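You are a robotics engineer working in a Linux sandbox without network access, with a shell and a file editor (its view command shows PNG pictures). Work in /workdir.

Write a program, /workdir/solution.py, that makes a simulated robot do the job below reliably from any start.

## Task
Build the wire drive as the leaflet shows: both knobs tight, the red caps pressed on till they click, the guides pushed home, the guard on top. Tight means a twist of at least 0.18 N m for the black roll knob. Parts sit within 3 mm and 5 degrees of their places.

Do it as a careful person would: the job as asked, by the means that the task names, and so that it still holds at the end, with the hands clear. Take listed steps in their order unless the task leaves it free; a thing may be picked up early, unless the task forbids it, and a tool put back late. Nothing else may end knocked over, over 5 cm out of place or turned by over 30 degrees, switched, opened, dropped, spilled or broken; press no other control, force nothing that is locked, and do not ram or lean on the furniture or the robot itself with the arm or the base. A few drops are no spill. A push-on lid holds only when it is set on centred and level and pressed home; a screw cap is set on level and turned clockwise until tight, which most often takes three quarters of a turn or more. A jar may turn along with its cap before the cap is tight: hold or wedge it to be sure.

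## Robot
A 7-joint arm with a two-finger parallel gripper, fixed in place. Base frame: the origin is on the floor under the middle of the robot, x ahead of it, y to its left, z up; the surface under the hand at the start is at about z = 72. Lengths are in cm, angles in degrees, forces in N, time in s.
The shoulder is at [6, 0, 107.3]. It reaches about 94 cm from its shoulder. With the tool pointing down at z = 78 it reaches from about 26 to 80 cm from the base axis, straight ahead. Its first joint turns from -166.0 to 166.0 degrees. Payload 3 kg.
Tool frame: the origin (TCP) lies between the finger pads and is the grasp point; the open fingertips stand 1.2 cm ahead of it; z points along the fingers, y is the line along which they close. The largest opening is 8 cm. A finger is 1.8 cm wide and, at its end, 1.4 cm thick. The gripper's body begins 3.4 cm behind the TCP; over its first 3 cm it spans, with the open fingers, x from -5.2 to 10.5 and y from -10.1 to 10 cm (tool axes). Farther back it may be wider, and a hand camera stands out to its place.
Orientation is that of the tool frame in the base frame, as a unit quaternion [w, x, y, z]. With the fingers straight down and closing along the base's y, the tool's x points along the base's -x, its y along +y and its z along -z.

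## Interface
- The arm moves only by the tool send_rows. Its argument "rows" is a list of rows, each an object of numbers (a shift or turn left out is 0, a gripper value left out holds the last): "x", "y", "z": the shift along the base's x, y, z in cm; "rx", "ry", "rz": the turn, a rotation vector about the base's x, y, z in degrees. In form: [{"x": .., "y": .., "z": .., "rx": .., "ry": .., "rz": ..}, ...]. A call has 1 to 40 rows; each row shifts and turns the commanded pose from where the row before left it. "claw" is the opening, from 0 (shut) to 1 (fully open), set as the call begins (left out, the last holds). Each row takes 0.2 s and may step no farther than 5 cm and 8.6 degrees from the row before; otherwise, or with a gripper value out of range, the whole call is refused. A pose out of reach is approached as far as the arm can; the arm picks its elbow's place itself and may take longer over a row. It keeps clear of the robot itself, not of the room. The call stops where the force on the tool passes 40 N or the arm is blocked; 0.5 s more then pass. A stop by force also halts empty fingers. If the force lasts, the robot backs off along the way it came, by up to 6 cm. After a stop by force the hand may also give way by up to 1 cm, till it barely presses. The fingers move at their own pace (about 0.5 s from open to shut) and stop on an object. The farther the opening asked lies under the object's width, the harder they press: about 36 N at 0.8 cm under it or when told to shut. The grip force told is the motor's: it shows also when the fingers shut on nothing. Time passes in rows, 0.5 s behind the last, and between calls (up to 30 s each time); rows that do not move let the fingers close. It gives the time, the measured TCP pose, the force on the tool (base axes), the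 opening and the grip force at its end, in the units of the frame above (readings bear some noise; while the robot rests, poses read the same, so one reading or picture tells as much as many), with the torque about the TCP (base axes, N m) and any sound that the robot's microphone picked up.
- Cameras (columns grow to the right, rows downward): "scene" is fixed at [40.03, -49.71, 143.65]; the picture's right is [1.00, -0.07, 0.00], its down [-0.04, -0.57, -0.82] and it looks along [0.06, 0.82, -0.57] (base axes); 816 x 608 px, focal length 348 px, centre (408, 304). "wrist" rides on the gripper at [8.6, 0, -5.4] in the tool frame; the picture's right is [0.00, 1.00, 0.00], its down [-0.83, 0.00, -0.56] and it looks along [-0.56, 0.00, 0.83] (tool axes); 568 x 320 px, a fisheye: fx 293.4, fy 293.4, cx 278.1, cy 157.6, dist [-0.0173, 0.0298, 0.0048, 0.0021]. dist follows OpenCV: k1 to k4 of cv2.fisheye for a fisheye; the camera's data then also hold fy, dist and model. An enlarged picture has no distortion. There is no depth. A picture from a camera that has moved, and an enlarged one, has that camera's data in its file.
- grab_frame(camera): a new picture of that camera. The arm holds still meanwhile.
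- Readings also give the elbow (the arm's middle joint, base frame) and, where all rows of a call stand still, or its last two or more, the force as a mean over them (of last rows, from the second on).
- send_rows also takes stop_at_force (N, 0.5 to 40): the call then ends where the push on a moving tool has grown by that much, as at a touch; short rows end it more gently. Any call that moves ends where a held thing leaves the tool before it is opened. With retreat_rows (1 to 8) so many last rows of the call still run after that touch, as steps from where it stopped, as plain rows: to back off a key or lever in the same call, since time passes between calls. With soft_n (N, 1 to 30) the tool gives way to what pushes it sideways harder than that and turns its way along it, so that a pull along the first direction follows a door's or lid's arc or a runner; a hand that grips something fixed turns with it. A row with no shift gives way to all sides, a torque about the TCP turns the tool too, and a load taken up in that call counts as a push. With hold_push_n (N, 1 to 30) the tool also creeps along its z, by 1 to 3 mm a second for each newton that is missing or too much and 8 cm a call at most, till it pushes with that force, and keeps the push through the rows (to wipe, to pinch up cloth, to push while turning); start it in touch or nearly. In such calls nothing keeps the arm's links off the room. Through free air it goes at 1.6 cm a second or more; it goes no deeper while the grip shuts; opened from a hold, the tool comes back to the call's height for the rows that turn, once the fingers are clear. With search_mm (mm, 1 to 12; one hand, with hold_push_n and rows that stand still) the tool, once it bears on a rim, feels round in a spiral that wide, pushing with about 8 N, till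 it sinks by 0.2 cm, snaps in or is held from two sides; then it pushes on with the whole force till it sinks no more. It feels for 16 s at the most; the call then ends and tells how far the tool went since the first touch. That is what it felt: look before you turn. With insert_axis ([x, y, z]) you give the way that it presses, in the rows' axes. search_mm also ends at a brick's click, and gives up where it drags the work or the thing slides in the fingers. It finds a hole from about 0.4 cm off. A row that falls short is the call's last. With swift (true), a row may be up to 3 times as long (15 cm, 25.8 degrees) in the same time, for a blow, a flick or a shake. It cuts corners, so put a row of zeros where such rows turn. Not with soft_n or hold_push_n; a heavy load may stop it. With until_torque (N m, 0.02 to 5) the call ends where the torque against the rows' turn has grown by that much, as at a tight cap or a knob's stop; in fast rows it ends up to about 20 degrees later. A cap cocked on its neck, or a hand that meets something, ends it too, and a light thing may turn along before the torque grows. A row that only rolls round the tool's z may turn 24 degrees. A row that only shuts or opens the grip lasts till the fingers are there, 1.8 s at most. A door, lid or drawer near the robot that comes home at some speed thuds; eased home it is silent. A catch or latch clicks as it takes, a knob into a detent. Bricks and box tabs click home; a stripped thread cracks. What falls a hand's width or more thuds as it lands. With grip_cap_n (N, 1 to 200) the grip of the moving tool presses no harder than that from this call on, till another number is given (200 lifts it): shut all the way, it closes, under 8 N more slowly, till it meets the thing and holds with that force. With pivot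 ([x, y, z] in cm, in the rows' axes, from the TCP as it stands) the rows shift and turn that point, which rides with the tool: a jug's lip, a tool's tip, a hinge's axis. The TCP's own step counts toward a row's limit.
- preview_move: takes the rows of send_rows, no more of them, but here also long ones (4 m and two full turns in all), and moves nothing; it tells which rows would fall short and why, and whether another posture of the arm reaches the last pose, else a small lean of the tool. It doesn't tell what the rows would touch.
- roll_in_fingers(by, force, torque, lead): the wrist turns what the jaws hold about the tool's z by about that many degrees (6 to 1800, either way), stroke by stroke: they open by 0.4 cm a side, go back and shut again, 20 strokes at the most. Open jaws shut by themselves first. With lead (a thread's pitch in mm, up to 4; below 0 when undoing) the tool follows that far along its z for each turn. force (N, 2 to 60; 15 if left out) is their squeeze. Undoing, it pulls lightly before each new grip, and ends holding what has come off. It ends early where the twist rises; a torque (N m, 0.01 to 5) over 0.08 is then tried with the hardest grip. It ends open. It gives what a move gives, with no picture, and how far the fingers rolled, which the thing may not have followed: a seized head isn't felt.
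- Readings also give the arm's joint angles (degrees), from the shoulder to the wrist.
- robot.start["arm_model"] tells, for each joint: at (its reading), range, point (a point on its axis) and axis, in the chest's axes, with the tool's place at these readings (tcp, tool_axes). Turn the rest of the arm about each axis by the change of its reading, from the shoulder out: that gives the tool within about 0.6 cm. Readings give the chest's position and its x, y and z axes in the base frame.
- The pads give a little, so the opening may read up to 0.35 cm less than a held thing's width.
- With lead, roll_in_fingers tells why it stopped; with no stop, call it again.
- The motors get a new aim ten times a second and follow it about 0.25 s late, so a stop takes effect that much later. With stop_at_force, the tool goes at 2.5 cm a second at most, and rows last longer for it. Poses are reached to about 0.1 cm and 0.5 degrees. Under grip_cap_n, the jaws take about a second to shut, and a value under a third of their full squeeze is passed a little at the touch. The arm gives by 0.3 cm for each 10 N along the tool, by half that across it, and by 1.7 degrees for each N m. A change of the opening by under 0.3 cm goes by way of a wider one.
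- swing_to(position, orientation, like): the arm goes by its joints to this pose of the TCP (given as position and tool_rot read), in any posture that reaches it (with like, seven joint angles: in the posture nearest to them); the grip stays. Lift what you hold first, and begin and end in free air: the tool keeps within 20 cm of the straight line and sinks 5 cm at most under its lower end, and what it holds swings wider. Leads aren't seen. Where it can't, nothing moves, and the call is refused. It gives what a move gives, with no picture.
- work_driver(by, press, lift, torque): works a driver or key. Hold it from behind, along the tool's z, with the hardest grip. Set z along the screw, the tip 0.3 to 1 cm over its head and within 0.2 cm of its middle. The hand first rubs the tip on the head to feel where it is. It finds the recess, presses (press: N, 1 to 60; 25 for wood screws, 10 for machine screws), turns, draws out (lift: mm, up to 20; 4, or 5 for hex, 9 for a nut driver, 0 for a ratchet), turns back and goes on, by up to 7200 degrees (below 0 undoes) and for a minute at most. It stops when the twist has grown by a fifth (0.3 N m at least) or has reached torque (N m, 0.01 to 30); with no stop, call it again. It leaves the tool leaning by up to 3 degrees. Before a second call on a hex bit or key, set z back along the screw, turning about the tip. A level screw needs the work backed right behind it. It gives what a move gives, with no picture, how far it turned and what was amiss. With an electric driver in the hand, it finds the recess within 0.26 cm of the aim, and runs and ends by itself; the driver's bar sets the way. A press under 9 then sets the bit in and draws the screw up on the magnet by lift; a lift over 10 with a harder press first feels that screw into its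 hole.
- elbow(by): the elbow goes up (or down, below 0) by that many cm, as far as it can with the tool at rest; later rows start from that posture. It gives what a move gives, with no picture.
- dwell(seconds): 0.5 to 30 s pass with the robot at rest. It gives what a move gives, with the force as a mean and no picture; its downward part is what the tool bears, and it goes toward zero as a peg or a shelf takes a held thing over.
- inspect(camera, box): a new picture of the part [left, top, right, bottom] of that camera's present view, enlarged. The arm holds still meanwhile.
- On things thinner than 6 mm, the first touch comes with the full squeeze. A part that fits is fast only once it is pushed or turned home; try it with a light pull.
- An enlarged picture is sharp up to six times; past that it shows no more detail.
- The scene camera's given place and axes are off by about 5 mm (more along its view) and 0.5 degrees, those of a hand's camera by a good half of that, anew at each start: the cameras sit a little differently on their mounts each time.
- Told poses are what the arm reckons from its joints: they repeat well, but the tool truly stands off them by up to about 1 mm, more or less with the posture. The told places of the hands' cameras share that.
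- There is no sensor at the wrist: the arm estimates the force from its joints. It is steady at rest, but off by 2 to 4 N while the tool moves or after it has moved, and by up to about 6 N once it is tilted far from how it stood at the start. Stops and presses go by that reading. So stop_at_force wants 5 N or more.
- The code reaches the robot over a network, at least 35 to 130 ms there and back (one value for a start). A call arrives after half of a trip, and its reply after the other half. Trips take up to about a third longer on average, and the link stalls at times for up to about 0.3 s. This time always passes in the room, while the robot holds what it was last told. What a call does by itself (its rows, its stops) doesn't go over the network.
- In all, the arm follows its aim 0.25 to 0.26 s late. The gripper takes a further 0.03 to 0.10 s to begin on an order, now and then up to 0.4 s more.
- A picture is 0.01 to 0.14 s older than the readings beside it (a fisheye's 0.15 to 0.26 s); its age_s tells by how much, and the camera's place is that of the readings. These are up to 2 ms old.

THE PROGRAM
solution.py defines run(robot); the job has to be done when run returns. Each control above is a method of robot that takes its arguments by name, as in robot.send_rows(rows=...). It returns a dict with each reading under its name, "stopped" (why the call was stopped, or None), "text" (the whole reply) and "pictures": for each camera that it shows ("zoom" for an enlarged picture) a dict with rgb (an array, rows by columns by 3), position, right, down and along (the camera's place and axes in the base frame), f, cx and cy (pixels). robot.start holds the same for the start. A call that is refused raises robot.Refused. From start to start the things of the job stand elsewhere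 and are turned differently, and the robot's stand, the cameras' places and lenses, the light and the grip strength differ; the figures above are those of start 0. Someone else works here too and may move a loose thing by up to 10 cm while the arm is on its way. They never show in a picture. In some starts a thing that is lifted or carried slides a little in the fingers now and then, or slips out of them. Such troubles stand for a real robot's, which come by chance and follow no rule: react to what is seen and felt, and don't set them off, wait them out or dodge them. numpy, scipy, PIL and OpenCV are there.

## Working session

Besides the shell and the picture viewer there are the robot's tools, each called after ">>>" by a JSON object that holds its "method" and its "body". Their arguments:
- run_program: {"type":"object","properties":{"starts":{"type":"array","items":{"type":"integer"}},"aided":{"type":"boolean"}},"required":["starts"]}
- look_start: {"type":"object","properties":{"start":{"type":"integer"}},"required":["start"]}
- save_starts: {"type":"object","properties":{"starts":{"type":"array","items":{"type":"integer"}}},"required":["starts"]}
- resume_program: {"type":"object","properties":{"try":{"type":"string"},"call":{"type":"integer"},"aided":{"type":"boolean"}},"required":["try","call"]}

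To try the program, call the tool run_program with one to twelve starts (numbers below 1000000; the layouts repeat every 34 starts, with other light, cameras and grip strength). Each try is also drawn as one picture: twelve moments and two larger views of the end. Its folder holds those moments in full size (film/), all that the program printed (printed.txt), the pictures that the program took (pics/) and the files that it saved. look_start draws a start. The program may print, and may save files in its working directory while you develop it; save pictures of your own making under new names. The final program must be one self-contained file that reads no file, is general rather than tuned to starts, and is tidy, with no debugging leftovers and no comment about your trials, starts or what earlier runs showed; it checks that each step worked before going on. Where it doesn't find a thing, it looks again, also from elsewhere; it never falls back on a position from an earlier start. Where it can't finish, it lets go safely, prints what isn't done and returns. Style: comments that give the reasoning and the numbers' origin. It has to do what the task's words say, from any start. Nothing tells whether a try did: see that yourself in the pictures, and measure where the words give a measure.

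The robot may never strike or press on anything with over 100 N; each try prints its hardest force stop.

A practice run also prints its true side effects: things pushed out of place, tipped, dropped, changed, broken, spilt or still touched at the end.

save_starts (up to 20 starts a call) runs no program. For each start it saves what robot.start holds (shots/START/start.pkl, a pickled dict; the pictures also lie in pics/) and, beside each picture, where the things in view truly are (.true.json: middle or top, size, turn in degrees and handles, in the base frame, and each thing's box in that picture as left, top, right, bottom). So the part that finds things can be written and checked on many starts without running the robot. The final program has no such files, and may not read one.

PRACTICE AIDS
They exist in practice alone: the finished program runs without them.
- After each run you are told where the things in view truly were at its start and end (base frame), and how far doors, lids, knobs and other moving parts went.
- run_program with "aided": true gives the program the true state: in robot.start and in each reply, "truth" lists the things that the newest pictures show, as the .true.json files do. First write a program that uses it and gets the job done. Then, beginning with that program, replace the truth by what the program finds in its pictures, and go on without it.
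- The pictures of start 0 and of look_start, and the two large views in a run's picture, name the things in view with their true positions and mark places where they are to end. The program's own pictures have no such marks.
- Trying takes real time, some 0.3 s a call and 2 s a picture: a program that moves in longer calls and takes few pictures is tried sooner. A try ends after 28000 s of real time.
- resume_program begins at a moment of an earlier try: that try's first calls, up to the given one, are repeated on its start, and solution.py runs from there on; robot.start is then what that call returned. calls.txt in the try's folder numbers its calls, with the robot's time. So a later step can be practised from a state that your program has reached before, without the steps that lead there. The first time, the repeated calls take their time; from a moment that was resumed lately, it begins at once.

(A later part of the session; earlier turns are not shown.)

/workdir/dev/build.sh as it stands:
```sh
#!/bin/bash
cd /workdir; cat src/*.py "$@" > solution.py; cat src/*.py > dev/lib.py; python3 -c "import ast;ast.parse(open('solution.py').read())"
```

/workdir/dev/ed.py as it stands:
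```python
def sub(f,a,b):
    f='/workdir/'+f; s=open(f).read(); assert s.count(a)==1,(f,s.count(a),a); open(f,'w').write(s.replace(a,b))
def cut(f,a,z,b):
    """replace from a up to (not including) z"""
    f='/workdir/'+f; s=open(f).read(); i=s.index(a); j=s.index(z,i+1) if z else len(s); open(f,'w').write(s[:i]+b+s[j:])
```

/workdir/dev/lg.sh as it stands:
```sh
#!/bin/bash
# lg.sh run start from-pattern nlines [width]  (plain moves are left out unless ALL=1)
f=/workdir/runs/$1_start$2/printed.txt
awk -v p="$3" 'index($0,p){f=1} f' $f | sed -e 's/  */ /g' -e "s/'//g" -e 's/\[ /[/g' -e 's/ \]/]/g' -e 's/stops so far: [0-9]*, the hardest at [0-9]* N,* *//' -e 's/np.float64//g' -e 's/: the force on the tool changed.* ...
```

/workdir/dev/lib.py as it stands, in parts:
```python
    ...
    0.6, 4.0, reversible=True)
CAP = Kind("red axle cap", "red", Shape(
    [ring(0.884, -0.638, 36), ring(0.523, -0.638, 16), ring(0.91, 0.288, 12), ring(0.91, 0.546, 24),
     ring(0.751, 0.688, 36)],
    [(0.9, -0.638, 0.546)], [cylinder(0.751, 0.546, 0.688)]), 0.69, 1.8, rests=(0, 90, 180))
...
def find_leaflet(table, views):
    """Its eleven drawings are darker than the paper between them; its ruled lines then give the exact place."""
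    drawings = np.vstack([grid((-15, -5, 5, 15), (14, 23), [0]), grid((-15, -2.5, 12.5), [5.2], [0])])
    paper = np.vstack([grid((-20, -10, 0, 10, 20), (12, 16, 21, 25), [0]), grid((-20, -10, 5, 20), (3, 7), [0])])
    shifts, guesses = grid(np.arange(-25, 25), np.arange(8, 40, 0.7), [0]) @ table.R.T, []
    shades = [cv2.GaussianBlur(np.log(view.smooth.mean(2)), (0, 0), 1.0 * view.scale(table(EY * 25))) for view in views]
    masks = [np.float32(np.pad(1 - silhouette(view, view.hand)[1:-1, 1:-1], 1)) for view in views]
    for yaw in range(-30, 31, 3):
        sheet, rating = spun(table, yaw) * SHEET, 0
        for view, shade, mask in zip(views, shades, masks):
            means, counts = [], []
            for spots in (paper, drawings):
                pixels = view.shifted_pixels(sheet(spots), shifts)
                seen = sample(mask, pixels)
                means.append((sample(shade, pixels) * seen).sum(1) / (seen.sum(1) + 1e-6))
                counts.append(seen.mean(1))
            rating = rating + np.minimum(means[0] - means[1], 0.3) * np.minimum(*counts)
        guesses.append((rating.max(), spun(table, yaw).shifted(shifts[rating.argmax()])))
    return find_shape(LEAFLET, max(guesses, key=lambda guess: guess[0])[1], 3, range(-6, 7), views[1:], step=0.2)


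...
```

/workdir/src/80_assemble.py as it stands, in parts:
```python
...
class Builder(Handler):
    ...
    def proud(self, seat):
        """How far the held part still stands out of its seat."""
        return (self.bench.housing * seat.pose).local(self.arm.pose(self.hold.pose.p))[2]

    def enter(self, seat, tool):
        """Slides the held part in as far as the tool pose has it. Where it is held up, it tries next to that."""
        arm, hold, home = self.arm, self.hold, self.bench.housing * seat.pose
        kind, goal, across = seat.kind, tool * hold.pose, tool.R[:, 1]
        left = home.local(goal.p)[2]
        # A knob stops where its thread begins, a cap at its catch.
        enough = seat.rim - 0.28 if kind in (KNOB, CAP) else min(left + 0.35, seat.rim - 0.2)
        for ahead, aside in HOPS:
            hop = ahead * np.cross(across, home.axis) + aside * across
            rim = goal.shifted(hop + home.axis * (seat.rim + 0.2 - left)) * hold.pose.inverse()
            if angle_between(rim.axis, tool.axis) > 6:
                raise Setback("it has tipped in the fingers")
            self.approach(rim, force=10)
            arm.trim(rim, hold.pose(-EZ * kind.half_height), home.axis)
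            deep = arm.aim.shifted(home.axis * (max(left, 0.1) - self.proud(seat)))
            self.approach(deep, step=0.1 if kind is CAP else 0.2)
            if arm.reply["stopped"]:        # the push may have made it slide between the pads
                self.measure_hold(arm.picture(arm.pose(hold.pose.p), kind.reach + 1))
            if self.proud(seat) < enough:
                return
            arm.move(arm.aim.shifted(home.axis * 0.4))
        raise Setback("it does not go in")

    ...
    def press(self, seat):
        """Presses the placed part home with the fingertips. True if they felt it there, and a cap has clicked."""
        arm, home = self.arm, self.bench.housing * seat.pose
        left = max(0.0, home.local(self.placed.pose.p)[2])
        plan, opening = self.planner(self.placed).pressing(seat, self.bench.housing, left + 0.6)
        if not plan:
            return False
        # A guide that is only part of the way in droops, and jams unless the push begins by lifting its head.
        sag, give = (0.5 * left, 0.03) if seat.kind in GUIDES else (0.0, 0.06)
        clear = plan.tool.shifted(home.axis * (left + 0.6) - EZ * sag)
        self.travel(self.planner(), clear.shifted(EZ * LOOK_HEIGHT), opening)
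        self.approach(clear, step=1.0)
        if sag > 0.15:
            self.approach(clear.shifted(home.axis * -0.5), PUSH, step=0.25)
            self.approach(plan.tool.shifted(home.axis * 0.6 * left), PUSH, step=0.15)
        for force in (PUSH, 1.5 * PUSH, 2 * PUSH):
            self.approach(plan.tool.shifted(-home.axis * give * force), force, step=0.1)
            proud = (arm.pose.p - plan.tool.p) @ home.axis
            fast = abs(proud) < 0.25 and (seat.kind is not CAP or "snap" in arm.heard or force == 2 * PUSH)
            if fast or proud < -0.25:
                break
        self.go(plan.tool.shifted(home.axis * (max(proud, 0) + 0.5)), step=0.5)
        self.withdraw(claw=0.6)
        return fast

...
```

```bash
cd /workdir; for s in 103 105 112 122 125; do echo $s; awk '/=== (9|10) red/{f=1} /=== 11/{f=0} f' runs/023_start$s/printed.txt | grep "proud\|snap\|seated\|stopped in\|===" | sed -e 's/  */ /g' -e 's/^\[[^]]*\]//' -e "s/send_rows n=[0-9]* //" -e 's/-> .* F/F/' -e 's/ M \[[^]]*\]//' -e "s/'//g" -e 's/stop_at_force: //' -e 's/: the force on the tool changed[^]]*//' -e 's/red axle cap//' -e 's/stopped in row/st/' -e 's/stops so far[^]]*//' | cut -c1-70 | head -16 | tr '\n' ';'; echo; done | cut -c1-900
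```

```text
103
 === 9  ; proud 1.08 F [-1.6 1. -1.3]; proud 0.17 F [1.1 0.7 0.4]; seated #75 a=0.83 [ 0.024 -0.013 0.141] [-0.1 0.4 -0. ]; {13} F [0. 0.2 1.2] op 0.0 | [heard: snap, st 13]; pressed True snap; seated #76 a=0.85 [0.007 0.017 0.024] [-0.6 0.4 0. ]; === 10  ; proud 1.11 F [ 0. -0.2 -1.8]; proud 0.2 F [-0.7 -3.8 1.1]; seated #82 a=0.81 [-0.001 -0.016 0.228] [-0.3 0.7 -0. ]; {13} F [ 0.8 1.2 -1.2] op 0.0 | [heard: snap, st 15]; pressed True snap; seated #83 a=0.86 [-0.018 -0.016 0.081] [-0.2 0.8 -0. ];
105
 === 9  ; proud 1.12 F [ 0.2 -0.1 0.2]; proud 0.19 F [-0.8 -0.9 0.9]; seated #89 a=0.82 [ 0.018 -0.002 0.202] [-0.5 -0.4 -0. ]; {13} F [0.4 0.3 0.9] op 0.0 | [heard: snap, st 13]; pressed True snap; seated #90 a=0.85 [ 0.009 -0.017 0.062] [-0.5 -0.4 -0. ]; === 10  ; proud 1.08 F [-2. -0.1 -0.2]; proud 0.19 F [-1.8 0.7 2.7]; {claw: 0.26875} F [-2.1 1.2 0.8] op 2.12 | [heard: snap]; seated #96 a=0.73 [0.016 0.01 0.146] [ 0.5 -0.7 -0. ]; {13} F [-0.9 -0.5 0.7] op 0.0 | [st 12]; pressed True snap; seated #97 a=0.76 [0.01 0.003 0.123] [ 0.4 -0.5 -0. ];
112
 === 9  ; === 9  ; === 9  ; proud 1.08 F [ 1.3 -0.7 -1.2]; proud 0.13 F [ 0.2 -0.2 -0.4]; seated #90 a=0.81 [ 0.007 -0.022 0.147] [-0.6 0.1 -0. ]; {13} F [ 1.3 -0.7 0.4] op 0.0 | [heard: snap, st 13]; pressed True snap; seated #91 a=0.86 [-0.014 0.012 0.013] [-0.8 0. -0. ]; === 10  ; proud 1.15 F [ 1. -0.2 0.6]; proud 0.12 F [ 0.8 -0.8 1.9]; seated #97 a=0.77 [ 0.01 -0.022 0.106] [ 0.6 -0.6 -0. ]; {13} F [ 0.4 -1.3 0.5] op 0.0 | [heard: snap, st 13]; pressed True snap; seated #98 a=0.76 [0.004 0.01 0.013] [ 0.5 -0.6 -0. ];
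122
 === 9  ; proud 1.12 F [-0.3 -0.7 1.9]; proud 0.19 F [ 0.1 -2. 3.1]; seated #85 a=0.80 [ 0.007 -0.028 0.251] [-0.7 0.4 -0. ]; {13} F [ 0.4 -1.8 1.2] op 0.0 | [heard: snap, st 15]; pressed True snap; seated #86 a=0.89 [-0.002 -0.022 0.061] [-0.8 0.2 -0. ]; === 10  ; === 10  ; === 10  ; === 10  ; === 10  ;
125
 === 9  ; === 9  ; === 9  ; proud 1.04 F [ 0.1 -1.8 0.6]; proud 0.2 F [ 0.1 -1.8 1.1]; seated #90 a=0.82 [ 0.004 -0.029 0.214] [-0.6 0.3 -0. ]; {13} F [ 0.4 -1.6 0.3] op 0.0 | [heard: snap, st 14]; pressed True snap; seated #91 a=0.88 [-0.007 0.006 0.05 ] [-0.7 0.3 -0. ]; === 10  ; proud 1.09 F [ 0.7 -1.1 1.1]; proud 0.17 F [ 0.4 -1.5 3.3]; {claw: 0.28375} F [ 0.4 -1. 2.1] op 2.3 | [heard: snap]; seated #97 a=0.86 [-0.012 -0.006 0.171] [-0.6 -0.6 0. ]; {13} F [-1.8 -1.6 1.5] op 0.0 | [st 13]; pressed True snap;
```

```bash
cd /workdir; cat > /tmp/e.py <<'EOF'
from ed import *
f='src/80_assemble.py'
sub(f,"""        # A knob stops where its thread begins, a cap at its catch.
""","""        # A knob stops where its thread begins. A cap is left above its catch, which would latch it too high.
        depth = 0.35 if kind is CAP else max(left, 0.1)
""")
sub(f,"(max(left, 0.1) - self.proud(seat))","(depth - self.proud(seat))")
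sub(f,"step=0.1 if kind is CAP else 0.2)","step=0.2)")
sub(f,"fast = abs(proud) < 0.25 and","fast = -0.25 < proud < 0.3 and")
EOF
PYTHONPATH=/workdir/dev python3 /tmp/e.py; echo "CLUTCH=100" > dev/xc.py; dev/build.sh dev/aid.py dev/xc.py
```

```text
(no output)
```

>>> {"method": "run_program", "body": {"starts": [104,110,111,114,118,124,150,156]}}

```text
start 104: the program ran to its end; ended at 1049 s after 787 calls; force stops 0; side effects: none; picture: runs/025_start104/film.png
truly, at the start (base frame, cm): wire drive housing middle [53.6, 22.1, 78.1], turned -46.0 degrees; brass thrust washer middle [21.4, 34.3, 74.2], turned -48.0 degrees; blue drive roll middle [39.3, 17.1, 72.6], turned 117.0 degrees; black pressure roll middle [43.8, 5.6, 72.6], turned 100.0 degrees; brass thrust washer middle [27.1, 28.1, 74.2], turned -48.0 degrees; blue drive roll middle [60.3, 35.0, 72.6], turned -47.0 degrees; black pressure roll middle [54.2, -5.9, 72.6], turned -80.0 degrees; white inlet guide middle [36.5, 47.5, 73.9], turned 42.0 degrees; brass outlet guide middle [62.2, 3.7, 73.9], turned -135.0 degrees; brass guide block middle [42.8, 56.6, 73.9], turned 59.0 degrees; amber guard middle [70.0, 11.3, 75.2], turned -45.0 degrees; black roll knob middle [42.7, 37.2, 74.6], turned -19.0 degrees; red axle cap middle [58.1, -11.6, 72.7], turned -140.0 degrees; black roll knob middle [31.9, 21.4, 73.3], turned -139.0 degrees; red axle cap middle [48.6, 7.6, 72.7], turned 37.0 degrees; roll board middle [31.6, 37.9, 73.3], turned -48.0 degrees
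truly, at the end (base frame, cm): wire drive housing middle [53.5, 21.9, 78.1], turned -48.0 degrees; blue drive roll middle [47.5, 21.2, 79.2], turned -168.0 degrees; black pressure roll middle [55.1, 18.8, 79.2], turned 88.0 degrees; blue drive roll middle [52.1, 16.1, 79.2], turned 13.0 degrees; black pressure roll middle [50.5, 23.9, 79.2], turned -69.0 degrees; white inlet guide middle [46.4, 25.4, 79.2], turned 57.0 degrees; brass outlet guide middle [56.2, 14.6, 79.2], turned -154.0 degrees; brass guide block middle [51.3, 20.0, 79.1], turned 132.0 degrees; amber guard middle [51.3, 20.0, 84.4], turned -48.0 degrees; black roll knob middle [47.5, 21.2, 81.2], turned -3.0 degrees; red axle cap middle [50.5, 23.9, 80.7], turned -139.0 degrees; black roll knob middle [52.1, 16.1, 81.2], turned -139.0 degrees; red axle cap middle [55.1, 18.8, 80.5], turned -114.0 degrees; guard board middle [65.1, 6.4, 73.1], turned -45.0 degrees; roll board middle [31.6, 37.9, 73.3], turned -48.0 degrees; wire drive leaflet middle [70.8, 49.7, 85.3], turned -44.0 degrees
                                                                                                                                                                                                                                                                                                                                                                                                                                                                                                                                                                                                                                                                                                                                                                                                                                                                                                                                                                                                                                                                                                                                                                                                                                                                                                                                                                           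                                                                                                                                                                                                                                                                                                                                                                                                                                                                                                                                                                                                                                                                                                                                                                                                                                                                                                                                                                                                                                                                                                                                                                        
END 14 done; [(0, 'it slipped in the fingers')]

start 110: the program ran to its end; ended at 908 s after 687 calls; force stops 2, the hardest at 42 N; side effects: none; picture: runs/025_start110/film.png
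truly, at the start (base frame, cm): wire drive housing middle [25.3, 54.6, 78.1], turned 0.0 degrees; brass thrust washer middle [-2.7, 40.5, 74.2], turned 0.0 degrees; blue drive roll middle [-6.6, 53.3, 73.8], turned -57.0 degrees; black pressure roll middle [34.5, 36.0, 72.6], turned -170.0 degrees; brass thrust washer middle [5.7, 40.5, 74.2], turned 0.0 degrees; blue drive roll middle [5.6, 57.1, 73.8], turned -177.0 degrees; black pressure roll middle [39.1, 46.4, 73.8], turned -49.0 degrees; white inlet guide middle [-2.3, 60.6, 73.9], turned 90.0 degrees; brass outlet guide middle [46.4, 46.6, 73.9], turned -90.0 degrees; brass guide block middle [12.1, 36.6, 73.9], turned 178.0 degrees; amber guard middle [46.5, 57.5, 75.2], turned 0.0 degrees; black roll knob middle [0.0, 56.4, 74.6], turned -76.0 degrees; red axle cap middle [55.5, 35.3, 72.9], turned 20.0 degrees; black roll knob middle [12.5, 62.9, 73.4], turned -5.0 degrees; red axle cap middle [46.7, 32.9, 72.7], turned -84.0 degrees; roll board middle [1.5, 50.5, 73.3], turned 0.0 degrees
truly, at the end (base frame, cm): wire drive housing middle [25.3, 54.4, 78.1], turned -3.0 degrees; blue drive roll middle [28.4, 49.4, 79.2], turned -3.0 degrees; black pressure roll middle [28.6, 53.4, 79.2], turned -147.0 degrees; blue drive roll middle [21.6, 49.7, 79.2], turned -123.0 degrees; black pressure roll middle [21.8, 53.7, 79.2], turned -96.0 degrees; white inlet guide middle [17.8, 51.9, 79.2], turned 126.0 degrees; brass outlet guide middle [32.4, 51.2, 79.2], turned -109.0 degrees; brass guide block middle [25.1, 51.5, 79.1], turned 178.0 degrees; amber guard middle [25.1, 51.6, 84.4], turned -3.0 degrees; black roll knob middle [28.4, 49.3, 81.2], turned -89.0 degrees; red axle cap middle [28.6, 53.4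, 80.5], turned 86.0 degrees; black roll knob middle [21.6, 49.7, 81.2], turned 35.0 degrees; red axle cap middle [21.8, 53.7, 80.5], turned -91.0 degrees; guard board middle [46.5, 50.5, 73.1], turned 0.0 degrees; roll board middle [1.5, 50.5, 73.3], turned 0.0 degrees; wire drive leaflet middle [36.9, 80.1, 85.3], turned 6.0 degrees
                                                                                                                                                                                                                                                                                                                                                                                                                                                                                                                                                                                                                                                                                                                                                                                                                                                                                                                                                                                                                                                                                                                                                                                                                                                                                                                                                                                                                                                                                                                                                                                                                                                                                                                                                                                                                                                                                                                                                                                                                                                                                                                                               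                                                                                                                                                                                                                                                                                                                                     
END 14 done; [(0, 'it does not go in'), (9, 'the hand did not get there'), (10, 'the hand did not get there')]

start 111: the program ran to its end; ended at 886 s after 699 calls; force stops 0; side effects: none; picture: runs/025_start111/film.png
truly, at the start (base frame, cm): wire drive housing middle [67.0, 32.8, 78.1], turned 37.0 degrees; brass thrust washer middle [40.8, 43.8, 74.2], turned -45.0 degrees; blue drive roll middle [61.1, 66.0, 72.6], turned 83.0 degrees; black pressure roll middle [79.2, 3.2, 73.8], turned -47.0 degrees; brass thrust washer middle [46.7, 37.8, 74.2], turned -45.0 degrees; blue drive roll middle [52.8, 46.8, 73.8], turned -172.0 degrees; black pressure roll middle [67.1, 9.4, 72.6], turned 33.0 degrees; white inlet guide middle [55.4, 57.7, 73.9], turned 44.0 degrees; brass outlet guide middle [80.9, 14.1, 73.9], turned -132.0 degrees; brass guide block middle [49.2, 54.3, 75.1], turned 92.0 degrees; amber guard middle [88.4, 22.1, 75.2], turned -42.0 degrees; black roll knob middle [65.1, 58.6, 73.4], turned 79.0 degrees; red axle cap middle [62.1, 13.7, 72.7], turned 100.0 degrees; black roll knob middle [46.1, 31.2, 73.4], turned 164.0 degrees; red axle cap middle [61.2, 18.2, 72.7], turned 4.0 degrees
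truly, at the end (base frame, cm): wire drive housing middle [66.9, 32.7, 78.1], turned 32.0 degrees; blue drive roll middle [72.4, 30.3, 79.2], turned -148.0 degrees; black pressure roll middle [70.3, 33.8, 79.2], turned 144.0 degrees; blue drive roll middle [66.7, 26.7, 79.2], turned 151.0 degrees; black pressure roll middle [64.5, 30.1, 79.2], turned 103.0 degrees; white inlet guide middle [62.3, 26.4, 79.2], turned 137.0 degrees; brass outlet guide middle [74.7, 34.1, 79.2], turned -74.0 degrees; brass guide block middle [68.5, 30.2, 79.1], turned 32.0 degrees; amber guard middle [68.5, 30.3, 84.4], turned 32.0 degrees; black roll knob middle [66.7, 26.7, 81.2], turned 161.0 degrees; red axle cap middle [70.3, 33.8, 80.5], turned 136.0 degrees; black roll knob middle [72.4, 30.3, 81.2], turned -176.0 degrees; red axle cap middle [64.5, 30.1, 80.7], turned -17.0 degrees; guard board middle [83.7, 16.9, 73.1], turned -42.0 degrees; wire drive leaflet middle [94.6, 45.8, 85.3], turned -40.0 degrees; roll board middle [50.9, 47.9, 73.3], turned -45.0 degrees
                                                                                                                                                                                                                                                                                                                                                                                                                                                                                                                                                                                                                                                                                                                                                                                                                                                                                                                                                                                                                                                                                                                                                                                                                                                                                                                                                                            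                                                                                                                                                                                                                                                                                                                                                                                                                                                                                                                                                                                                                                                                                                                                                                                                                                                                                                                                                                                                                                                    
END 14 done; [(4, 'it slipped in the fingers'), (4, 'it does not sit in the fingers'), (4, 'it does not sit in the fingers'), (4, 'it has tipped in the fingers')]

start 114: the program ran to its end; ended at 1080 s after 930 calls; force stops 1, the hardest at 40 N; side effects: none; picture: runs/025_start114/film.png
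truly, at the start (base frame, cm): wire drive housing middle [24.0, 53.5, 78.1], turned 0.0 degrees; brass thrust washer middle [-2.5, 39.3, 74.2], turned -2.0 degrees; blue drive roll middle [16.1, 33.8, 72.6], turned -150.0 degrees; black pressure roll middle [50.7, 35.4, 72.6], turned -127.0 degrees; brass thrust washer middle [5.9, 39.0, 74.2], turned -2.0 degrees; blue drive roll middle [1.8, 51.6, 73.8], turned -103.0 degrees; black pressure roll middle [25.4, 40.5, 72.6], turned -47.0 degrees; white inlet guide middle [-1.4, 59.3, 73.9], turned 88.0 degrees; brass outlet guide middle [46.9, 47.5, 73.9], turned -92.0 degrees; brass guide block middle [13.4, 52.7, 72.5], turned 63.0 degrees; amber guard middle [47.5, 58.4, 75.2], turned -2.0 degrees; black roll knob middle [-0.7, 67.0, 73.4], turned -98.0 degrees; red axle cap middle [27.4, 65.9, 72.7], turned -83.0 degrees; black roll knob middle [2.6, 33.7, 73.4], turned -122.0 degrees; red axle cap middle [35.6, 57.2, 72.7], turned -158.0 degrees; folded blue t-shirt middle [-26.8, 52.7, 74.9], turned 1.0 degrees
truly, at the end (base frame, cm): wire drive housing middle [23.8, 53.1, 78.1], turned -3.0 degrees; blue drive roll middle [20.2, 48.3, 79.2], turned -123.0 degrees; black pressure roll middle [27.2, 52.1, 79.2], turned -116.0 degrees; blue drive roll middle [27.0, 48.0, 79.2], turned 117.0 degrees; black pressure roll middle [20.4, 52.4, 79.2], turned -54.0 degrees; white inlet guide middle [16.4, 50.6, 79.2], turned 102.0 degrees; brass outlet guide middle [31.0, 49.9, 79.2], turned -113.0 degrees; brass guide block middle [23.7, 50.2, 79.1], turned -3.0 degrees; amber guard middle [23.7, 50.2, 84.4], turned -2.0 degrees; black roll knob middle [20.2, 48.4, 81.2], turned -92.0 degrees; red axle cap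 middle [27.2, 52.1, 80.7], turned -149.0 degrees; black roll knob middle [27.0, 48.0, 81.2], turned -120.0 degrees; red axle cap middle [20.4, 52.4, 80.5], turned -91.0 degrees; roll board middle [2.0, 49.1, 73.3], turned -2.0 degrees; guard board middle [47.2, 51.4, 73.1], turned -2.0 degrees; wire drive leaflet middle [31.3, 82.9, 85.3], turned 6.0 degrees
                                                                                                                                                                                                                                                                                                                                                                                                                                                                                                                                                                                                                                                                                                                                                                                                                                                                                                                                                                                                                                                                                                                                                                                                                                                                                                                                                                                                                                                                                                                                                                                                                                                                                                                                                                                                                                                                                                                                                                                                                                                                                                                      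                                                                                                                                                                                                                                                                                                                                                                                 
END 14 done; [(0, 'it does not go in'), (0, 'it does not go in'), (0, 'it does not go in')]

start 118: the program ran to its end; ended at 807 s after 621 calls; force stops 0; side effects: none; picture: runs/025_start118/film.png
truly, at the start (base frame, cm): wire drive housing middle [50.3, 52.3, 78.1], turned 116.0 degrees; brass thrust washer middle [19.6, 58.8, 74.2], turned -45.0 degrees; blue drive roll middle [35.6, 78.6, 73.2], turned 76.0 degrees; black pressure roll middle [53.4, 33.0, 73.8], turned -51.0 degrees; brass thrust washer middle [25.6, 52.9, 74.2], turned -45.0 degrees; blue drive roll middle [16.2, 63.0, 73.4], turned 34.0 degrees; black pressure roll middle [61.4, 20.4, 73.8], turned -78.0 degrees; white inlet guide middle [34.1, 72.8, 73.9], turned 45.0 degrees; brass outlet guide middle [58.6, 28.5, 73.9], turned -135.0 degrees; brass guide block middle [24.2, 47.7, 73.9], turned 4.0 degrees; amber guard middle [66.5, 36.1, 75.2], turned -45.0 degrees; black roll knob middle [31.7, 62.9, 74.6], turned 95.0 degrees; red axle cap middle [42.1, 28.9, 72.7], turned 138.0 degrees; black roll knob middle [35.1, 41.1, 73.4], turned 8.0 degrees; red axle cap middle [45.5, 32.6, 72.7], turned 119.0 degrees; roll board middle [29.7, 62.9, 73.3], turned -45.0 degrees
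truly, at the end (base frame, cm): wire drive housing middle [50.3, 52.5, 78.1], turned 113.0 degrees; blue drive roll middle [53.4, 57.6, 79.2], turned -7.0 degrees; black pressure roll middle [52.4, 49.7, 79.2], turned -119.0 degrees; blue drive roll middle [56.1, 51.3, 79.2], turned -8.0 degrees; black pressure roll middle [49.7, 56.0, 79.2], turned 169.0 degrees; white inlet guide middle [55.8, 46.9, 79.2], turned -141.0 degrees; brass outlet guide middle [50.0, 60.4, 79.2], turned 8.0 degrees; brass guide block middle [52.9, 53.6, 79.1], turned -67.0 degrees; amber guard middle [52.9, 53.7, 84.4], turned -67.0 degrees; black roll knob middle [56.1, 51.3, 81.2], turned 88.0 degrees; red axle cap middle [52.4, 49.7, 80.7], turned -151.0 degrees; black roll knob middle [53.4, 57.6, 81.2], turned 174.0 degrees; red axle cap middle [49.7, 56.0, 80.5], turned 128.0 degrees; wire drive leaflet middle [61.8, 74.8, 85.3], turned -43.0 degrees; guard board middle [61.5, 31.1, 73.1], turned -45.0 degrees; roll board middle [29.7, 62.9, 73.3], turned -45.0 degrees
                                                                                                                                                                                                                                                                                                                                                                                                                                                                                                                                                                                                                                                                                                                                                                                                                                                                                                                                                                                                                                                                                                                                                                                                                                                                                                                                                                             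                                                                                                                                                                                                                                                                                                                                                                                                                                                                                                                                                                                                                                                                                                                                                                                                                                                                                                                                                                                                                                                                                                                                                                                                      
END 14 done; []

start 124: the program ran to its end; ended at 826 s after 652 calls; force stops 0; side effects: none; picture: runs/025_start124/film.png
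truly, at the start (base frame, cm): wire drive housing middle [69.1, 34.7, 78.1], turned -44.0 degrees; brass thrust washer middle [40.9, 44.7, 74.2], turned -45.0 degrees; blue drive roll middle [67.9, 52.2, 73.3], turned -164.0 degrees; black pressure roll middle [76.7, 12.1, 74.0], turned -19.0 degrees; brass thrust washer middle [46.8, 38.7, 74.2], turned -45.0 degrees; blue drive roll middle [58.7, 62.9, 72.6], turned 83.0 degrees; black pressure roll middle [55.4, 20.7, 72.6], turned 126.0 degrees; white inlet guide middle [55.3, 58.6, 73.9], turned 45.0 degrees; brass outlet guide middle [81.8, 14.9, 73.9], turned -135.0 degrees; brass guide block middle [52.3, 62.1, 75.1], turned -46.0 degrees; amber guard middle [89.6, 22.5, 75.2], turned -45.0 degrees; black roll knob middle [55.2, 35.8, 73.3], turned -133.0 degrees; red axle cap middle [65.8, 20.4, 72.7], turned 51.0 degrees; black roll knob middle [50.2, 31.5, 73.4], turned -56.0 degrees; red axle cap middle [72.9, 22.3, 72.7], turned 114.0 degrees; roll board middle [50.9, 48.8, 73.3], turned -45.0 degrees
truly, at the end (base frame, cm): wire drive housing middle [69.1, 34.6, 78.1], turned -46.0 degrees; blue drive roll middle [67.9, 28.7, 79.2], turned -106.0 degrees; black pressure roll middle [66.0, 36.4, 79.2], turned -134.0 degrees; blue drive roll middle [63.1, 33.6, 79.2], turned 13.0 degrees; black pressure roll middle [70.8, 31.5, 79.2], turned 135.0 degrees; white inlet guide middle [61.9, 37.8, 79.2], turned 59.0 degrees; brass outlet guide middle [72.0, 27.3, 79.2], turned -152.0 degrees; brass guide block middle [66.9, 32.6, 79.1], turned -46.0 degrees; amber guard middle [67.0, 32.5, 84.4], turned -46.0 degrees; black roll knob middle [63.2, 33.6, 81.2], turned -150.0 degrees; red axle cap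 middle [70.8, 31.5, 80.5], turned 26.0 degrees; black roll knob middle [67.9, 28.7, 81.2], turned -19.0 degrees; red axle cap middle [66.1, 36.4, 80.5], turned 47.0 degrees; roll board middle [50.9, 48.8, 73.3], turned -45.0 degrees; guard board middle [84.6, 17.6, 73.1], turned -45.0 degrees; wire drive leaflet middle [89.2, 59.0, 85.3], turned -44.0 degrees
                                                                                                                                                                                                                                                                                                                                                                                                                                                                                                                                                                                                                                                                                                                                                                                                                                                                                                                                                                                                                                                                                                                                                                                                                                                                                                                                                                                                                                                                                                                                                                                                                                                                                                                                                                                                                                                                                                                                                                                                                                                                                                                     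                                                                                                                                                                                                                                                                                                                                                                                                                           
END 14 done; [(2, 'it has tipped in the fingers')]

start 150: the program ran to its end; ended at 784 s after 641 calls; force stops 0; side effects: none; picture: runs/025_start150/film.png
truly, at the start (base frame, cm): wire drive housing middle [30.7, 59.1, 78.1], turned 2.0 degrees; brass thrust washer middle [3.8, 43.5, 74.2], turned 1.0 degrees; blue drive roll middle [-1.7, 53.0, 73.4], turned -119.0 degrees; black pressure roll middle [37.2, 40.5, 72.6], turned -60.0 degrees; brass thrust washer middle [12.2, 43.7, 74.2], turned 1.0 degrees; blue drive roll middle [16.8, 69.2, 72.6], turned -122.0 degrees; black pressure roll middle [52.6, 43.7, 73.8], turned 129.0 degrees; white inlet guide middle [3.7, 63.6, 73.9], turned 91.0 degrees; brass outlet guide middle [52.3, 51.4, 73.9], turned -90.0 degrees; brass guide block middle [15.8, 58.3, 75.1], turned -79.0 degrees; amber guard middle [52.4, 62.3, 75.2], turned 0.0 degrees; black roll knob middle [28.5, 45.6, 73.4], turned -63.0 degrees; red axle cap middle [48.9, 70.9, 72.7], turned 143.0 degrees; black roll knob middle [4.9, 71.3, 73.3], turned -2.0 degrees; red axle cap middle [47.2, 38.4, 72.7], turned 4.0 degrees; roll board middle [7.8, 53.6, 73.3], turned 1.0 degrees
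truly, at the end (base frame, cm): wire drive housing middle [30.6, 58.9, 78.1], turned 0.0 degrees; blue drive roll middle [34.0, 54.0, 79.2], turned -120.0 degrees; black pressure roll middle [34.0, 58.0, 79.2], turned -55.0 degrees; blue drive roll middle [27.3, 54.0, 79.2], turned 120.0 degrees; black pressure roll middle [27.2, 58.0, 79.2], turned -176.0 degrees; white inlet guide middle [23.3, 56.0, 79.2], turned 105.0 degrees; brass outlet guide middle [37.9, 56.1, 79.2], turned -132.0 degrees; brass guide block middle [30.7, 56.0, 79.1], turned 0.0 degrees; amber guard middle [30.6, 56.0, 84.4], turned 0.0 degrees; black roll knob middle [34.0, 54.0, 81.2], turned -13.0 degrees; red axle cap middle [34.0, 58.1, 80.5], turned 164.0 degrees; black roll knob middle [27.2, 54.0, 81.2], turned 129.0 degrees; red axle cap middle [27.2, 58.0, 80.5], turned -4.0 degrees; guard board middle [52.4, 55.3, 73.1], turned 0.0 degrees; roll board middle [7.8, 53.6, 73.3], turned 1.0 degrees; wire drive leaflet middle [23.8, 85.7, 85.3], turned 0.0 degrees
                                                                                                                                                                                                                                                                                                                                                                                                                                                                                                                                                                                                                                                                                                                                                                                                                                                                                                                                                                                                                                                                                                                                                                                                                                                                                                                                                                                      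                                                                                                                                                                                                                                                                                                                                                                                                                                                                                                                                                                                                                                                                                                                                                                                                                                                                                                                                                                                                                                                                                                                                                                                             
END 14 done; []

start 156: the program ran to its end; ended at 1015 s after 824 calls; force stops 0; side effects: none; picture: runs/025_start156/film.png
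truly, at the start (base frame, cm): wire drive housing middle [29.4, 62.3, 78.1], turned 14.0 degrees; brass thrust washer middle [2.3, 45.5, 74.2], turned 0.0 degrees; blue drive roll middle [26.0, 44.6, 72.6], turned -36.0 degrees; black pressure roll middle [47.7, 43.5, 73.8], turned 94.0 degrees; brass thrust washer middle [10.7, 45.5, 74.2], turned 0.0 degrees; blue drive roll middle [16.9, 43.1, 73.2], turned -70.0 degrees; black pressure roll middle [57.7, 47.8, 74.0], turned 56.0 degrees; white inlet guide middle [2.7, 65.6, 73.9], turned 90.0 degrees; brass outlet guide middle [50.1, 52.5, 73.9], turned -89.0 degrees; brass guide block middle [1.3, 59.7, 75.1], turned 146.0 degrees; amber guard middle [50.0, 63.4, 75.2], turned 1.0 degrees; black roll knob middle [3.2, 71.7, 73.4], turned 173.0 degrees; red axle cap middle [48.0, 72.7, 72.7], turned -97.0 degrees; black roll knob middle [13.9, 61.6, 74.6], turned -34.0 degrees; red axle cap middle [40.8, 43.0, 72.7], turned -49.0 degrees; guard board middle [50.1, 56.4, 73.1], turned 1.0 degrees
truly, at the end (base frame, cm): wire drive housing middle [29.4, 62.2, 78.1], turned 13.0 degrees; blue drive roll middle [27.2, 56.7, 79.2], turned -109.0 degrees; black pressure roll middle [26.3, 60.6, 79.2], turned 103.0 degrees; blue drive roll middle [33.8, 58.2, 79.2], turned -47.0 degrees; black pressure roll middle [33.0, 62.1, 79.2], turned 153.0 degrees; white inlet guide middle [23.0, 57.8, 79.2], turned -136.0 degrees; brass outlet guide middle [37.2, 61.0, 79.2], turned -93.0 degrees; brass guide block middle [30.1, 59.4, 79.1], turned 12.0 degrees; amber guard middle [30.1, 59.4, 84.4], turned 13.0 degrees; black roll knob middle [33.8, 58.1, 81.2], turned -161.0 degrees; red axle cap middle [33.0, 62.1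, 80.5], turned -89.0 degrees; black roll knob middle [27.2, 56.7, 81.2], turned -14.0 degrees; red axle cap middle [26.3, 60.6, 80.5], turned 37.0 degrees; wire drive leaflet middle [21.3, 85.6, 85.3], turned 2.0 degrees; guard board middle [50.1, 56.4, 73.1], turned 1.0 degrees; roll board middle [6.5, 55.5, 73.3], turned 0.0 degrees
                                                                                                                                                                                                                                                                                                                                                                                                                                                                                                                                                                                                                                                                                                                                                                                                                                                                                                                                                                                                                                                                                                                                                                                                                                                                                                                                                                                                                                                                                                                                                                                                                                                                                                                                                                                                                                                                                                                                                                                                                                                                                                                                              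                                                                                                                                                                                                                                                                                                                                                                                                 
END 14 done; [(10, 'it has tipped in the fingers')]
```

```bash
cd /workdir; cp solution.py dev/sol_025.py; for s in 104 110 111 114 118 124 150 156; do echo -n "$s: "; grep -h " twist " runs/025_start$s/printed.txt | sed -e 's/^\[[^]]*\] *twist//' -e 's/\[.*//' -e 's/ grip /@/' | tr '\n' ' '; grep -o "heard: [a-z ,]*" runs/025_start$s/printed.txt | sort | uniq -c | tr '\n' ' ' | sed 's/  */ /g'; echo; done; for s in 104 111 114 118; do awk '/=== (9|10) red/{f=1} /=== 11/{f=0} f' runs/025_start$s/printed.txt | grep "proud\|snap\|seated" | sed -e 's/  */ /g' -e 's/^\[[^]]*\]//' -e "s/send_rows n=[0-9]* //" -e 's/-> .* F/F/' -e 's/ M \[[^]]*\]//' -e "s/'//g" -e 's/stop_at_force: //' -e 's/: the force on the tool changed[^]]*//' -e 's/F \[[^]]*\]//' -e 's/seated #[0-9]* a=[0-9.]* \[ *[-0-9.]* *[-0-9.]* *\([-0-9.]*\).*/seen \1/' -e 's/stopped in row/st/' -e 's/stops so far[^]]*//' | cut -c1-40 | tr '\n' ';'; echo; done | cut -c1-500
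```

```text
104:  0.003@27.5   0.282@28.1   0.321@27.9   -0.059@27.9   0.178@28.0   0.244@28.0   2 heard: snap 
110:  0.012@35.3   0.388@34.8   0.334@35.0   0.022@34.6   0.351@35.1   0.334@35.6   2 heard: snap 
111:  0.163@21.0   0.337@21.2   0.352@20.9   0.148@20.9   0.369@21.6   0.346@20.7   2 heard: snap 
114:  0.112@22.4   0.348@22.4   0.362@21.9   0.115@22.0   0.407@22.3   0.476@21.7   2 heard: snap 
118:  0.088@35.7   0.474@36.0   0.407@35.6   0.089@35.8   0.223@35.6   0.423@36.2   2 heard: snap 
124:  -0.008@31.3   0.257@31.3   0.249@31.1   0.021@31.1   0.252@30.6   0.292@30.9   2 heard: snap 
150:  0.111@21.5   0.256@21.9   0.298@22.0   0.097@21.9   0.324@22.1   0.307@21.5   2 heard: snap 
156:  -0.081@29.9   0.119@30.2   0.073@29.7   -0.123@30.2   0.119@29.8   0.132@30.2   2 heard: snap 
 proud 1.1 ; proud 0.36 ; seen 0.193; {13}  op 0.0 | [heard: snap, st 13]; pressed True snap; seen 0.21; proud 1.12 ; proud 0.39 ; seen 0.156; {13}  op 0.0 | [heard: snap, st 12]; pressed True snap; seen 0.091;
 proud 1.07 ; proud 0.38 ; seen 0.152; {13}  op 0.0 | [heard: snap, st 13]; pressed True snap; seen 0.178; proud 1.13 ; proud 0.36 ; seen 0.193; {13}  op 0.0 | [heard: snap, st 14]; pressed True snap; seen 0.087;
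 proud 1.12 ; proud 0.33 ; seen 0.143; {13}  op 0.0 | [heard: snap, ]; pressed True snap; seen 0.029; proud 1.07 ; proud 0.37 ; seen 0.136; {13}  op 0.0 | [heard: snap, ]; pressed True snap; seen 0.136;
 proud 1.12 ; proud 0.39 ; seen 0.154; {13}  op 0.0 | [heard: snap, st 14]; pressed True snap; seen 0.166; proud 1.08 ; proud 0.34 ; seen 0.143; {13}  op 0.0 | [heard: snap, st 14]; pressed True snap; seen 0.042;
```

```bash
cd /workdir; grep -B4 "did not get there" runs/025_start110/printed.txt | grep -v "trying" | sed -e 's/  */ /g' | cut -c1-260 | head -14; echo; dev/lg.sh 025 110 '=== 0' 19 150;  dev/lg.sh 025 114 '=== 0' 400 150 | grep -v "proud\|stopped in row\|housing #\|found #" | awk '/=== 1 /{exit} 1' | cut -c1-130 | head -48
```

```text
[ 652.5] === 9 red axle cap 
[ 655.7] found #80 1.6s [('redcap', 0.79, [55.56, 35.27, 72.9], 90)]
[ 655.7] plan 128.95 [55.692 34.761 73.595] yaw -80 lean 50 [-0.192 -0.043 0.851] askew 41 2.3s
[ 664.0] send_rows n=1 {} -> [56.1 34.7 79.34] err [0.428 0.022 1.937] F [-2.8 -7.5 14. ] M [-0.22, -0.41, -0.27] op 3.04 | ['stops so far: 1, the hardest at 42 N', 'stopped in row 1: the force on the tool passed its limit at 42 N (the readings are from after 
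[ 664.0] SETBACK the hand did not get there
--
[ 720.8] found #90 1.9s [('redcap', 0.81, [55.57, 35.25, 72.9], 90)]
[ 720.8] plan 128.97 [55.703 34.732 73.595] yaw -80 lean 50 [-0.192 -0.043 0.851] askew 41 2.7s
[ 728.1] send_rows n=20 {'claw': np.float64(0.39375)} -> [55.85 34.76 79.31] err [0.147 0.028 0.715] F [-7. -7.3 20.6] M [0.05, -0.67, -0.27] op 3.1 | ['stops so far: 1, the hardest at 42 N']
[ 729.4] send_rows n=1 {} -> [56. 34.72 79.33] err [0.327 0.041 1.927] F [-4.2 -7.3 11.4] M [-0.19, -0.41, -0.27] op 3.14 | ['stops so far: 2, the hardest at 42 N', 'stopped in row 1: the force on the tool passed its limit at 42 N (the readings are from after 
[ 729.4] SETBACK the hand did not get there
--



[0.0] === 0 brass guide block 
[14.4] shape ROLL_BOARD a=0.80 [1.482 50.671 73.195] [-0. -0. 0.4] 0.4 s
[14.4] shape GUARD_BOARD a=0.71 [46.449 50.615 73.197] [0. -0. 0.3] 0.4 s
[14.4] shape LEAFLET a=0.74 [37.739 70.65 72.039] [0.9 -0.5 5.2] 0.3 s
[14.4] shape HOUSING a=0.82 [25.353 51.89 78.134] [0.2 0.2 0.2] 5.6 s
[14.4] shape GUARD a=0.81 [46.443 57.575 75.169] [0.6 -0.2 0.2] 3.0 s
[14.4] found #1 12.1s [(bluroll, 0.94, [5.56, 57.31, 73.73], 0), (bluroll, 0.92, [-6.66, 53.45, 73.73], 0), (whiguide, 0.9, [-2.41, 60.74, 73.95], 90)
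[14.4] found #2 11.1s [(bluroll, 0.93, [-6.59, 53.37, 73.73], 0), (bluroll, 0.93, [5.6, 57.25, 73.73], 0), (whiguide, 0.88, [-2.36, 60.68, 73.94], 90)
[14.4] found #3 13.4s [(bluroll, 0.95, [5.58, 57.17, 73.73], 0), (blaroll, 0.85, [39.15, 46.67, 73.77], 0), (blaknob, 0.83, [12.48, 63.0, 73.38], 0), 
[14.4] found #4 8.8s [(blaknob, 0.88, [12.33, 62.99, 73.38], 0), (blaknob, 0.85, [-0.18, 56.42, 74.58], 0), (brawasher, 0.85, [5.67, 40.49, 74.2], 0),
[14.4] found #5 12.9s [(blaroll, 0.86, [39.1, 46.4, 73.77], 0), (redcap, 0.86, [55.5, 35.4, 72.9], 90), (braguide, 0.81, [46.32, 46.54, 73.95], 90), (
[14.4] found #6 20.3s [(blaroll, 0.84, [39.18, 46.43, 73.77], 0), (braguide, 0.76, [46.41, 46.9, 73.95], 90), (blaknob, 0.53, [59.35, 42.05, 73.23], 9
[14.4] survey 92 s white [203. 195. 188.] [(brablock, 0.64, [12.1, 36.6, 73.9]), (brablock, 0.57, [-2.1, 40.7, 75.9]), (brawasher, 0.89, [5.7, 40.7, 7
[47.6] found #7 1.0s [(brablock, 0.86, [12.23, 36.63, 73.88], 0)]
[47.6] plan 0.31 [12.234 36.63 75.261] yaw -181 lean 0 [-0. -0. 1.38] askew 0 1.3s
[60.2] hold #9 a=0.76 open 0.94 [-0.186 -0.006 1.45] axis [-0.009 -0. -1.] spin -0.0
[60.2] grip 35.3
[60.2] seating 0.19 yaw 180 drop 0.0
[62.7] hold #10 a=0.95 open 0.94 [-0.204 -0.012 1.459] axis [-0.012 0.001 -1.] spin -0.1
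[0.0] === 0 brass guide block 
[13.8] shape ROLL_BOARD a=0.84 [2.143 49.312 73.196] [-0. -0. -2.4] 0.4 s
[13.8] shape GUARD_BOARD a=0.79 [47.264 51.469 73.197] [-0. -0. -2.5] 0.3 s
[13.8] shape LEAFLET a=0.75 [32.425 73.603 72.073] [0.3 0.4 5.9] 0.4 s
[13.8] shape HOUSING a=0.82 [24.009 50.713 78.116] [0.2 -0. -0.3] 6.3 s
[13.8] shape GUARD a=0.77 [47.604 58.474 75.362] [0.3 -2.8 177.5] 3.5 s
[13.8] survey 85 s white [180. 172. 176.] [(brablock, 0.94, [13.6, 52.8, 72.5]), (brablock, 0.55, [-2.3, 38.6, 75.9]), (brawasher,
[46.7] plan 128.21 [12.901 53.08 73.582] yaw -200 lean 20 [0.363 0.091 1.31] askew 70 4.7s
[62.5] hold #9 a=0.13 open 1.52 [0.332 0.091 1.222] axis [-0.931 -0.136 -0.339] spin 97.4
[62.5] grip 21.8
[72.5] put down [0.64 56.234 73.657]
[72.5] === 0 brass guide block 
[74.6] plan 62.8 [1.284 55.803 74.657] yaw -225 lean 0 [-1. 0. 0.98] askew 90 1.8s
[84.5] hold #12 a=0.88 open 1.52 [-0.93 0. 0.906] axis [1. 0.001 -0.016] spin 90.1
[84.5] grip 21.7
[92.6] put down [2.138 56.312 73.656]
[92.6] === 0 brass guide block 
[94.2] plan 38.17 [2.156 57.687 74.822] yaw 90 lean 50 [-0.048 0. 1.723] askew 40 1.3s
[104.0] hold #15 a=0.84 open 1.52 [0.116 0.008 1.672] axis [-0.527 -0.005 -0.85] spin 90.2
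[104.0] grip 21.6
[115.1] put down [46.521 40.613 75.057]
[115.1] === 0 brass guide block 
[118.0] plan 0.57 [46.328 40.667 76.458] yaw -241 lean 0 [0. -0. 1.38] askew 0 2.2s
[127.7] hold #18 a=0.71 open 0.97 [-0.14 0.017 1.479] axis [-0.011 -0.004 -1.] spin -179.9
[127.7] grip 21.9
[127.7] seating 0.22 yaw -180 drop 0.0
[130.9] hold #19 a=0.82 open 0.97 [-0.01 0.004 1.613] axis [0.023 -0. -1.] spin 180.0
[133.4] hold #20 a=0.84 open 0.97 [0.049 0.006 1.563] axis [0.025 -0.002 -1.] spin 179.9
[138.8] hold #21 a=0.80 open 0.97 [0.279 0.021 1.434] axis [0.015 -0.002 -1.] spin -180.0
[145.3] hold #22 a=0.77 open 0.97 [-0.109 0.033 1.671] axis [-0.006 -0.005 -1.] spin -180.0
[152.1] hold #23 a=0.76 open 0.97 [-0.113 0.037 1.675] axis [-0.008 -0.007 -1.] spin -180.0
[158.3] hold #24 a=0.76 open 0.97 [0.056 0.032 1.573] axis [-0.018 -0.005 -1.] spin 180.0
[164.7] hold #25 a=0.75 open 0.97 [0.31 0.036 1.433] axis [-0.035 -0.007 -0.999] spin 179.9
[171.0] hold #26 a=0.65 open 0.97 [0.349 0.049 1.407] axis [-0.035 -0.006 -0.999] spin -180.0
[177.4] hold #27 a=0.75 open 0.97 [-0.124 0.058 1.674] axis [-0.005 -0.01 -1.] spin -179.8
[183.8] hold #28 a=0.76 open 0.97 [-0.114 0.052 1.663] axis [-0.003 -0.006 -1.] spin -179.8
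[190.1] hold #29 a=0.75 open 0.97 [-0.109 0.048 1.662] axis [-0.004 -0.004 -1.] spin -179.8
[196.6] hold #30 a=0.78 open 0.97 [-0.112 0.052 1.664] axis [-0.004 -0.006 -1.] spin -179.7
[199.6] hold #31 a=0.81 open 0.97 [-0.126 0.055 1.669] axis [-0.003 -0.007 -1.] spin -179.7
[203.1] hold #32 a=0.79 open 0.97 [-0.112 0.057 1.661] axis [-0.004 -0.007 -1.] spin -179.6
[204.0] SETBACK it does not go in
[204.0] === 0 brass guide block (held)
[208.1] seating 0.23 yaw -180 drop 0.0
[209.2] hold #33 a=0.80 open 0.97 [-0.055 0.04 1.638] axis [0.024 -0.002 -1.] spin -179.7
[211.5] hold #34 a=0.78 open 0.97 [-0.107 0.041 1.849] axis [-0.003 0.001 -1.] spin -179.8
[213.8] hold #35 a=0.77 open 0.97 [0.051 0.029 1.753] axis [-0.011 -0.001 -1.] spin -179.9
[219.9] hold #36 a=0.82 open 0.97 [0.309 0.028 1.61] axis [-0.032 -0.005 -0.999] spin -180.0
[226.2] hold #37 a=0.75 open 0.97 [-0.142 0.042 1.872] axis [-0.003 -0.009 -1.] spin -179.9
```

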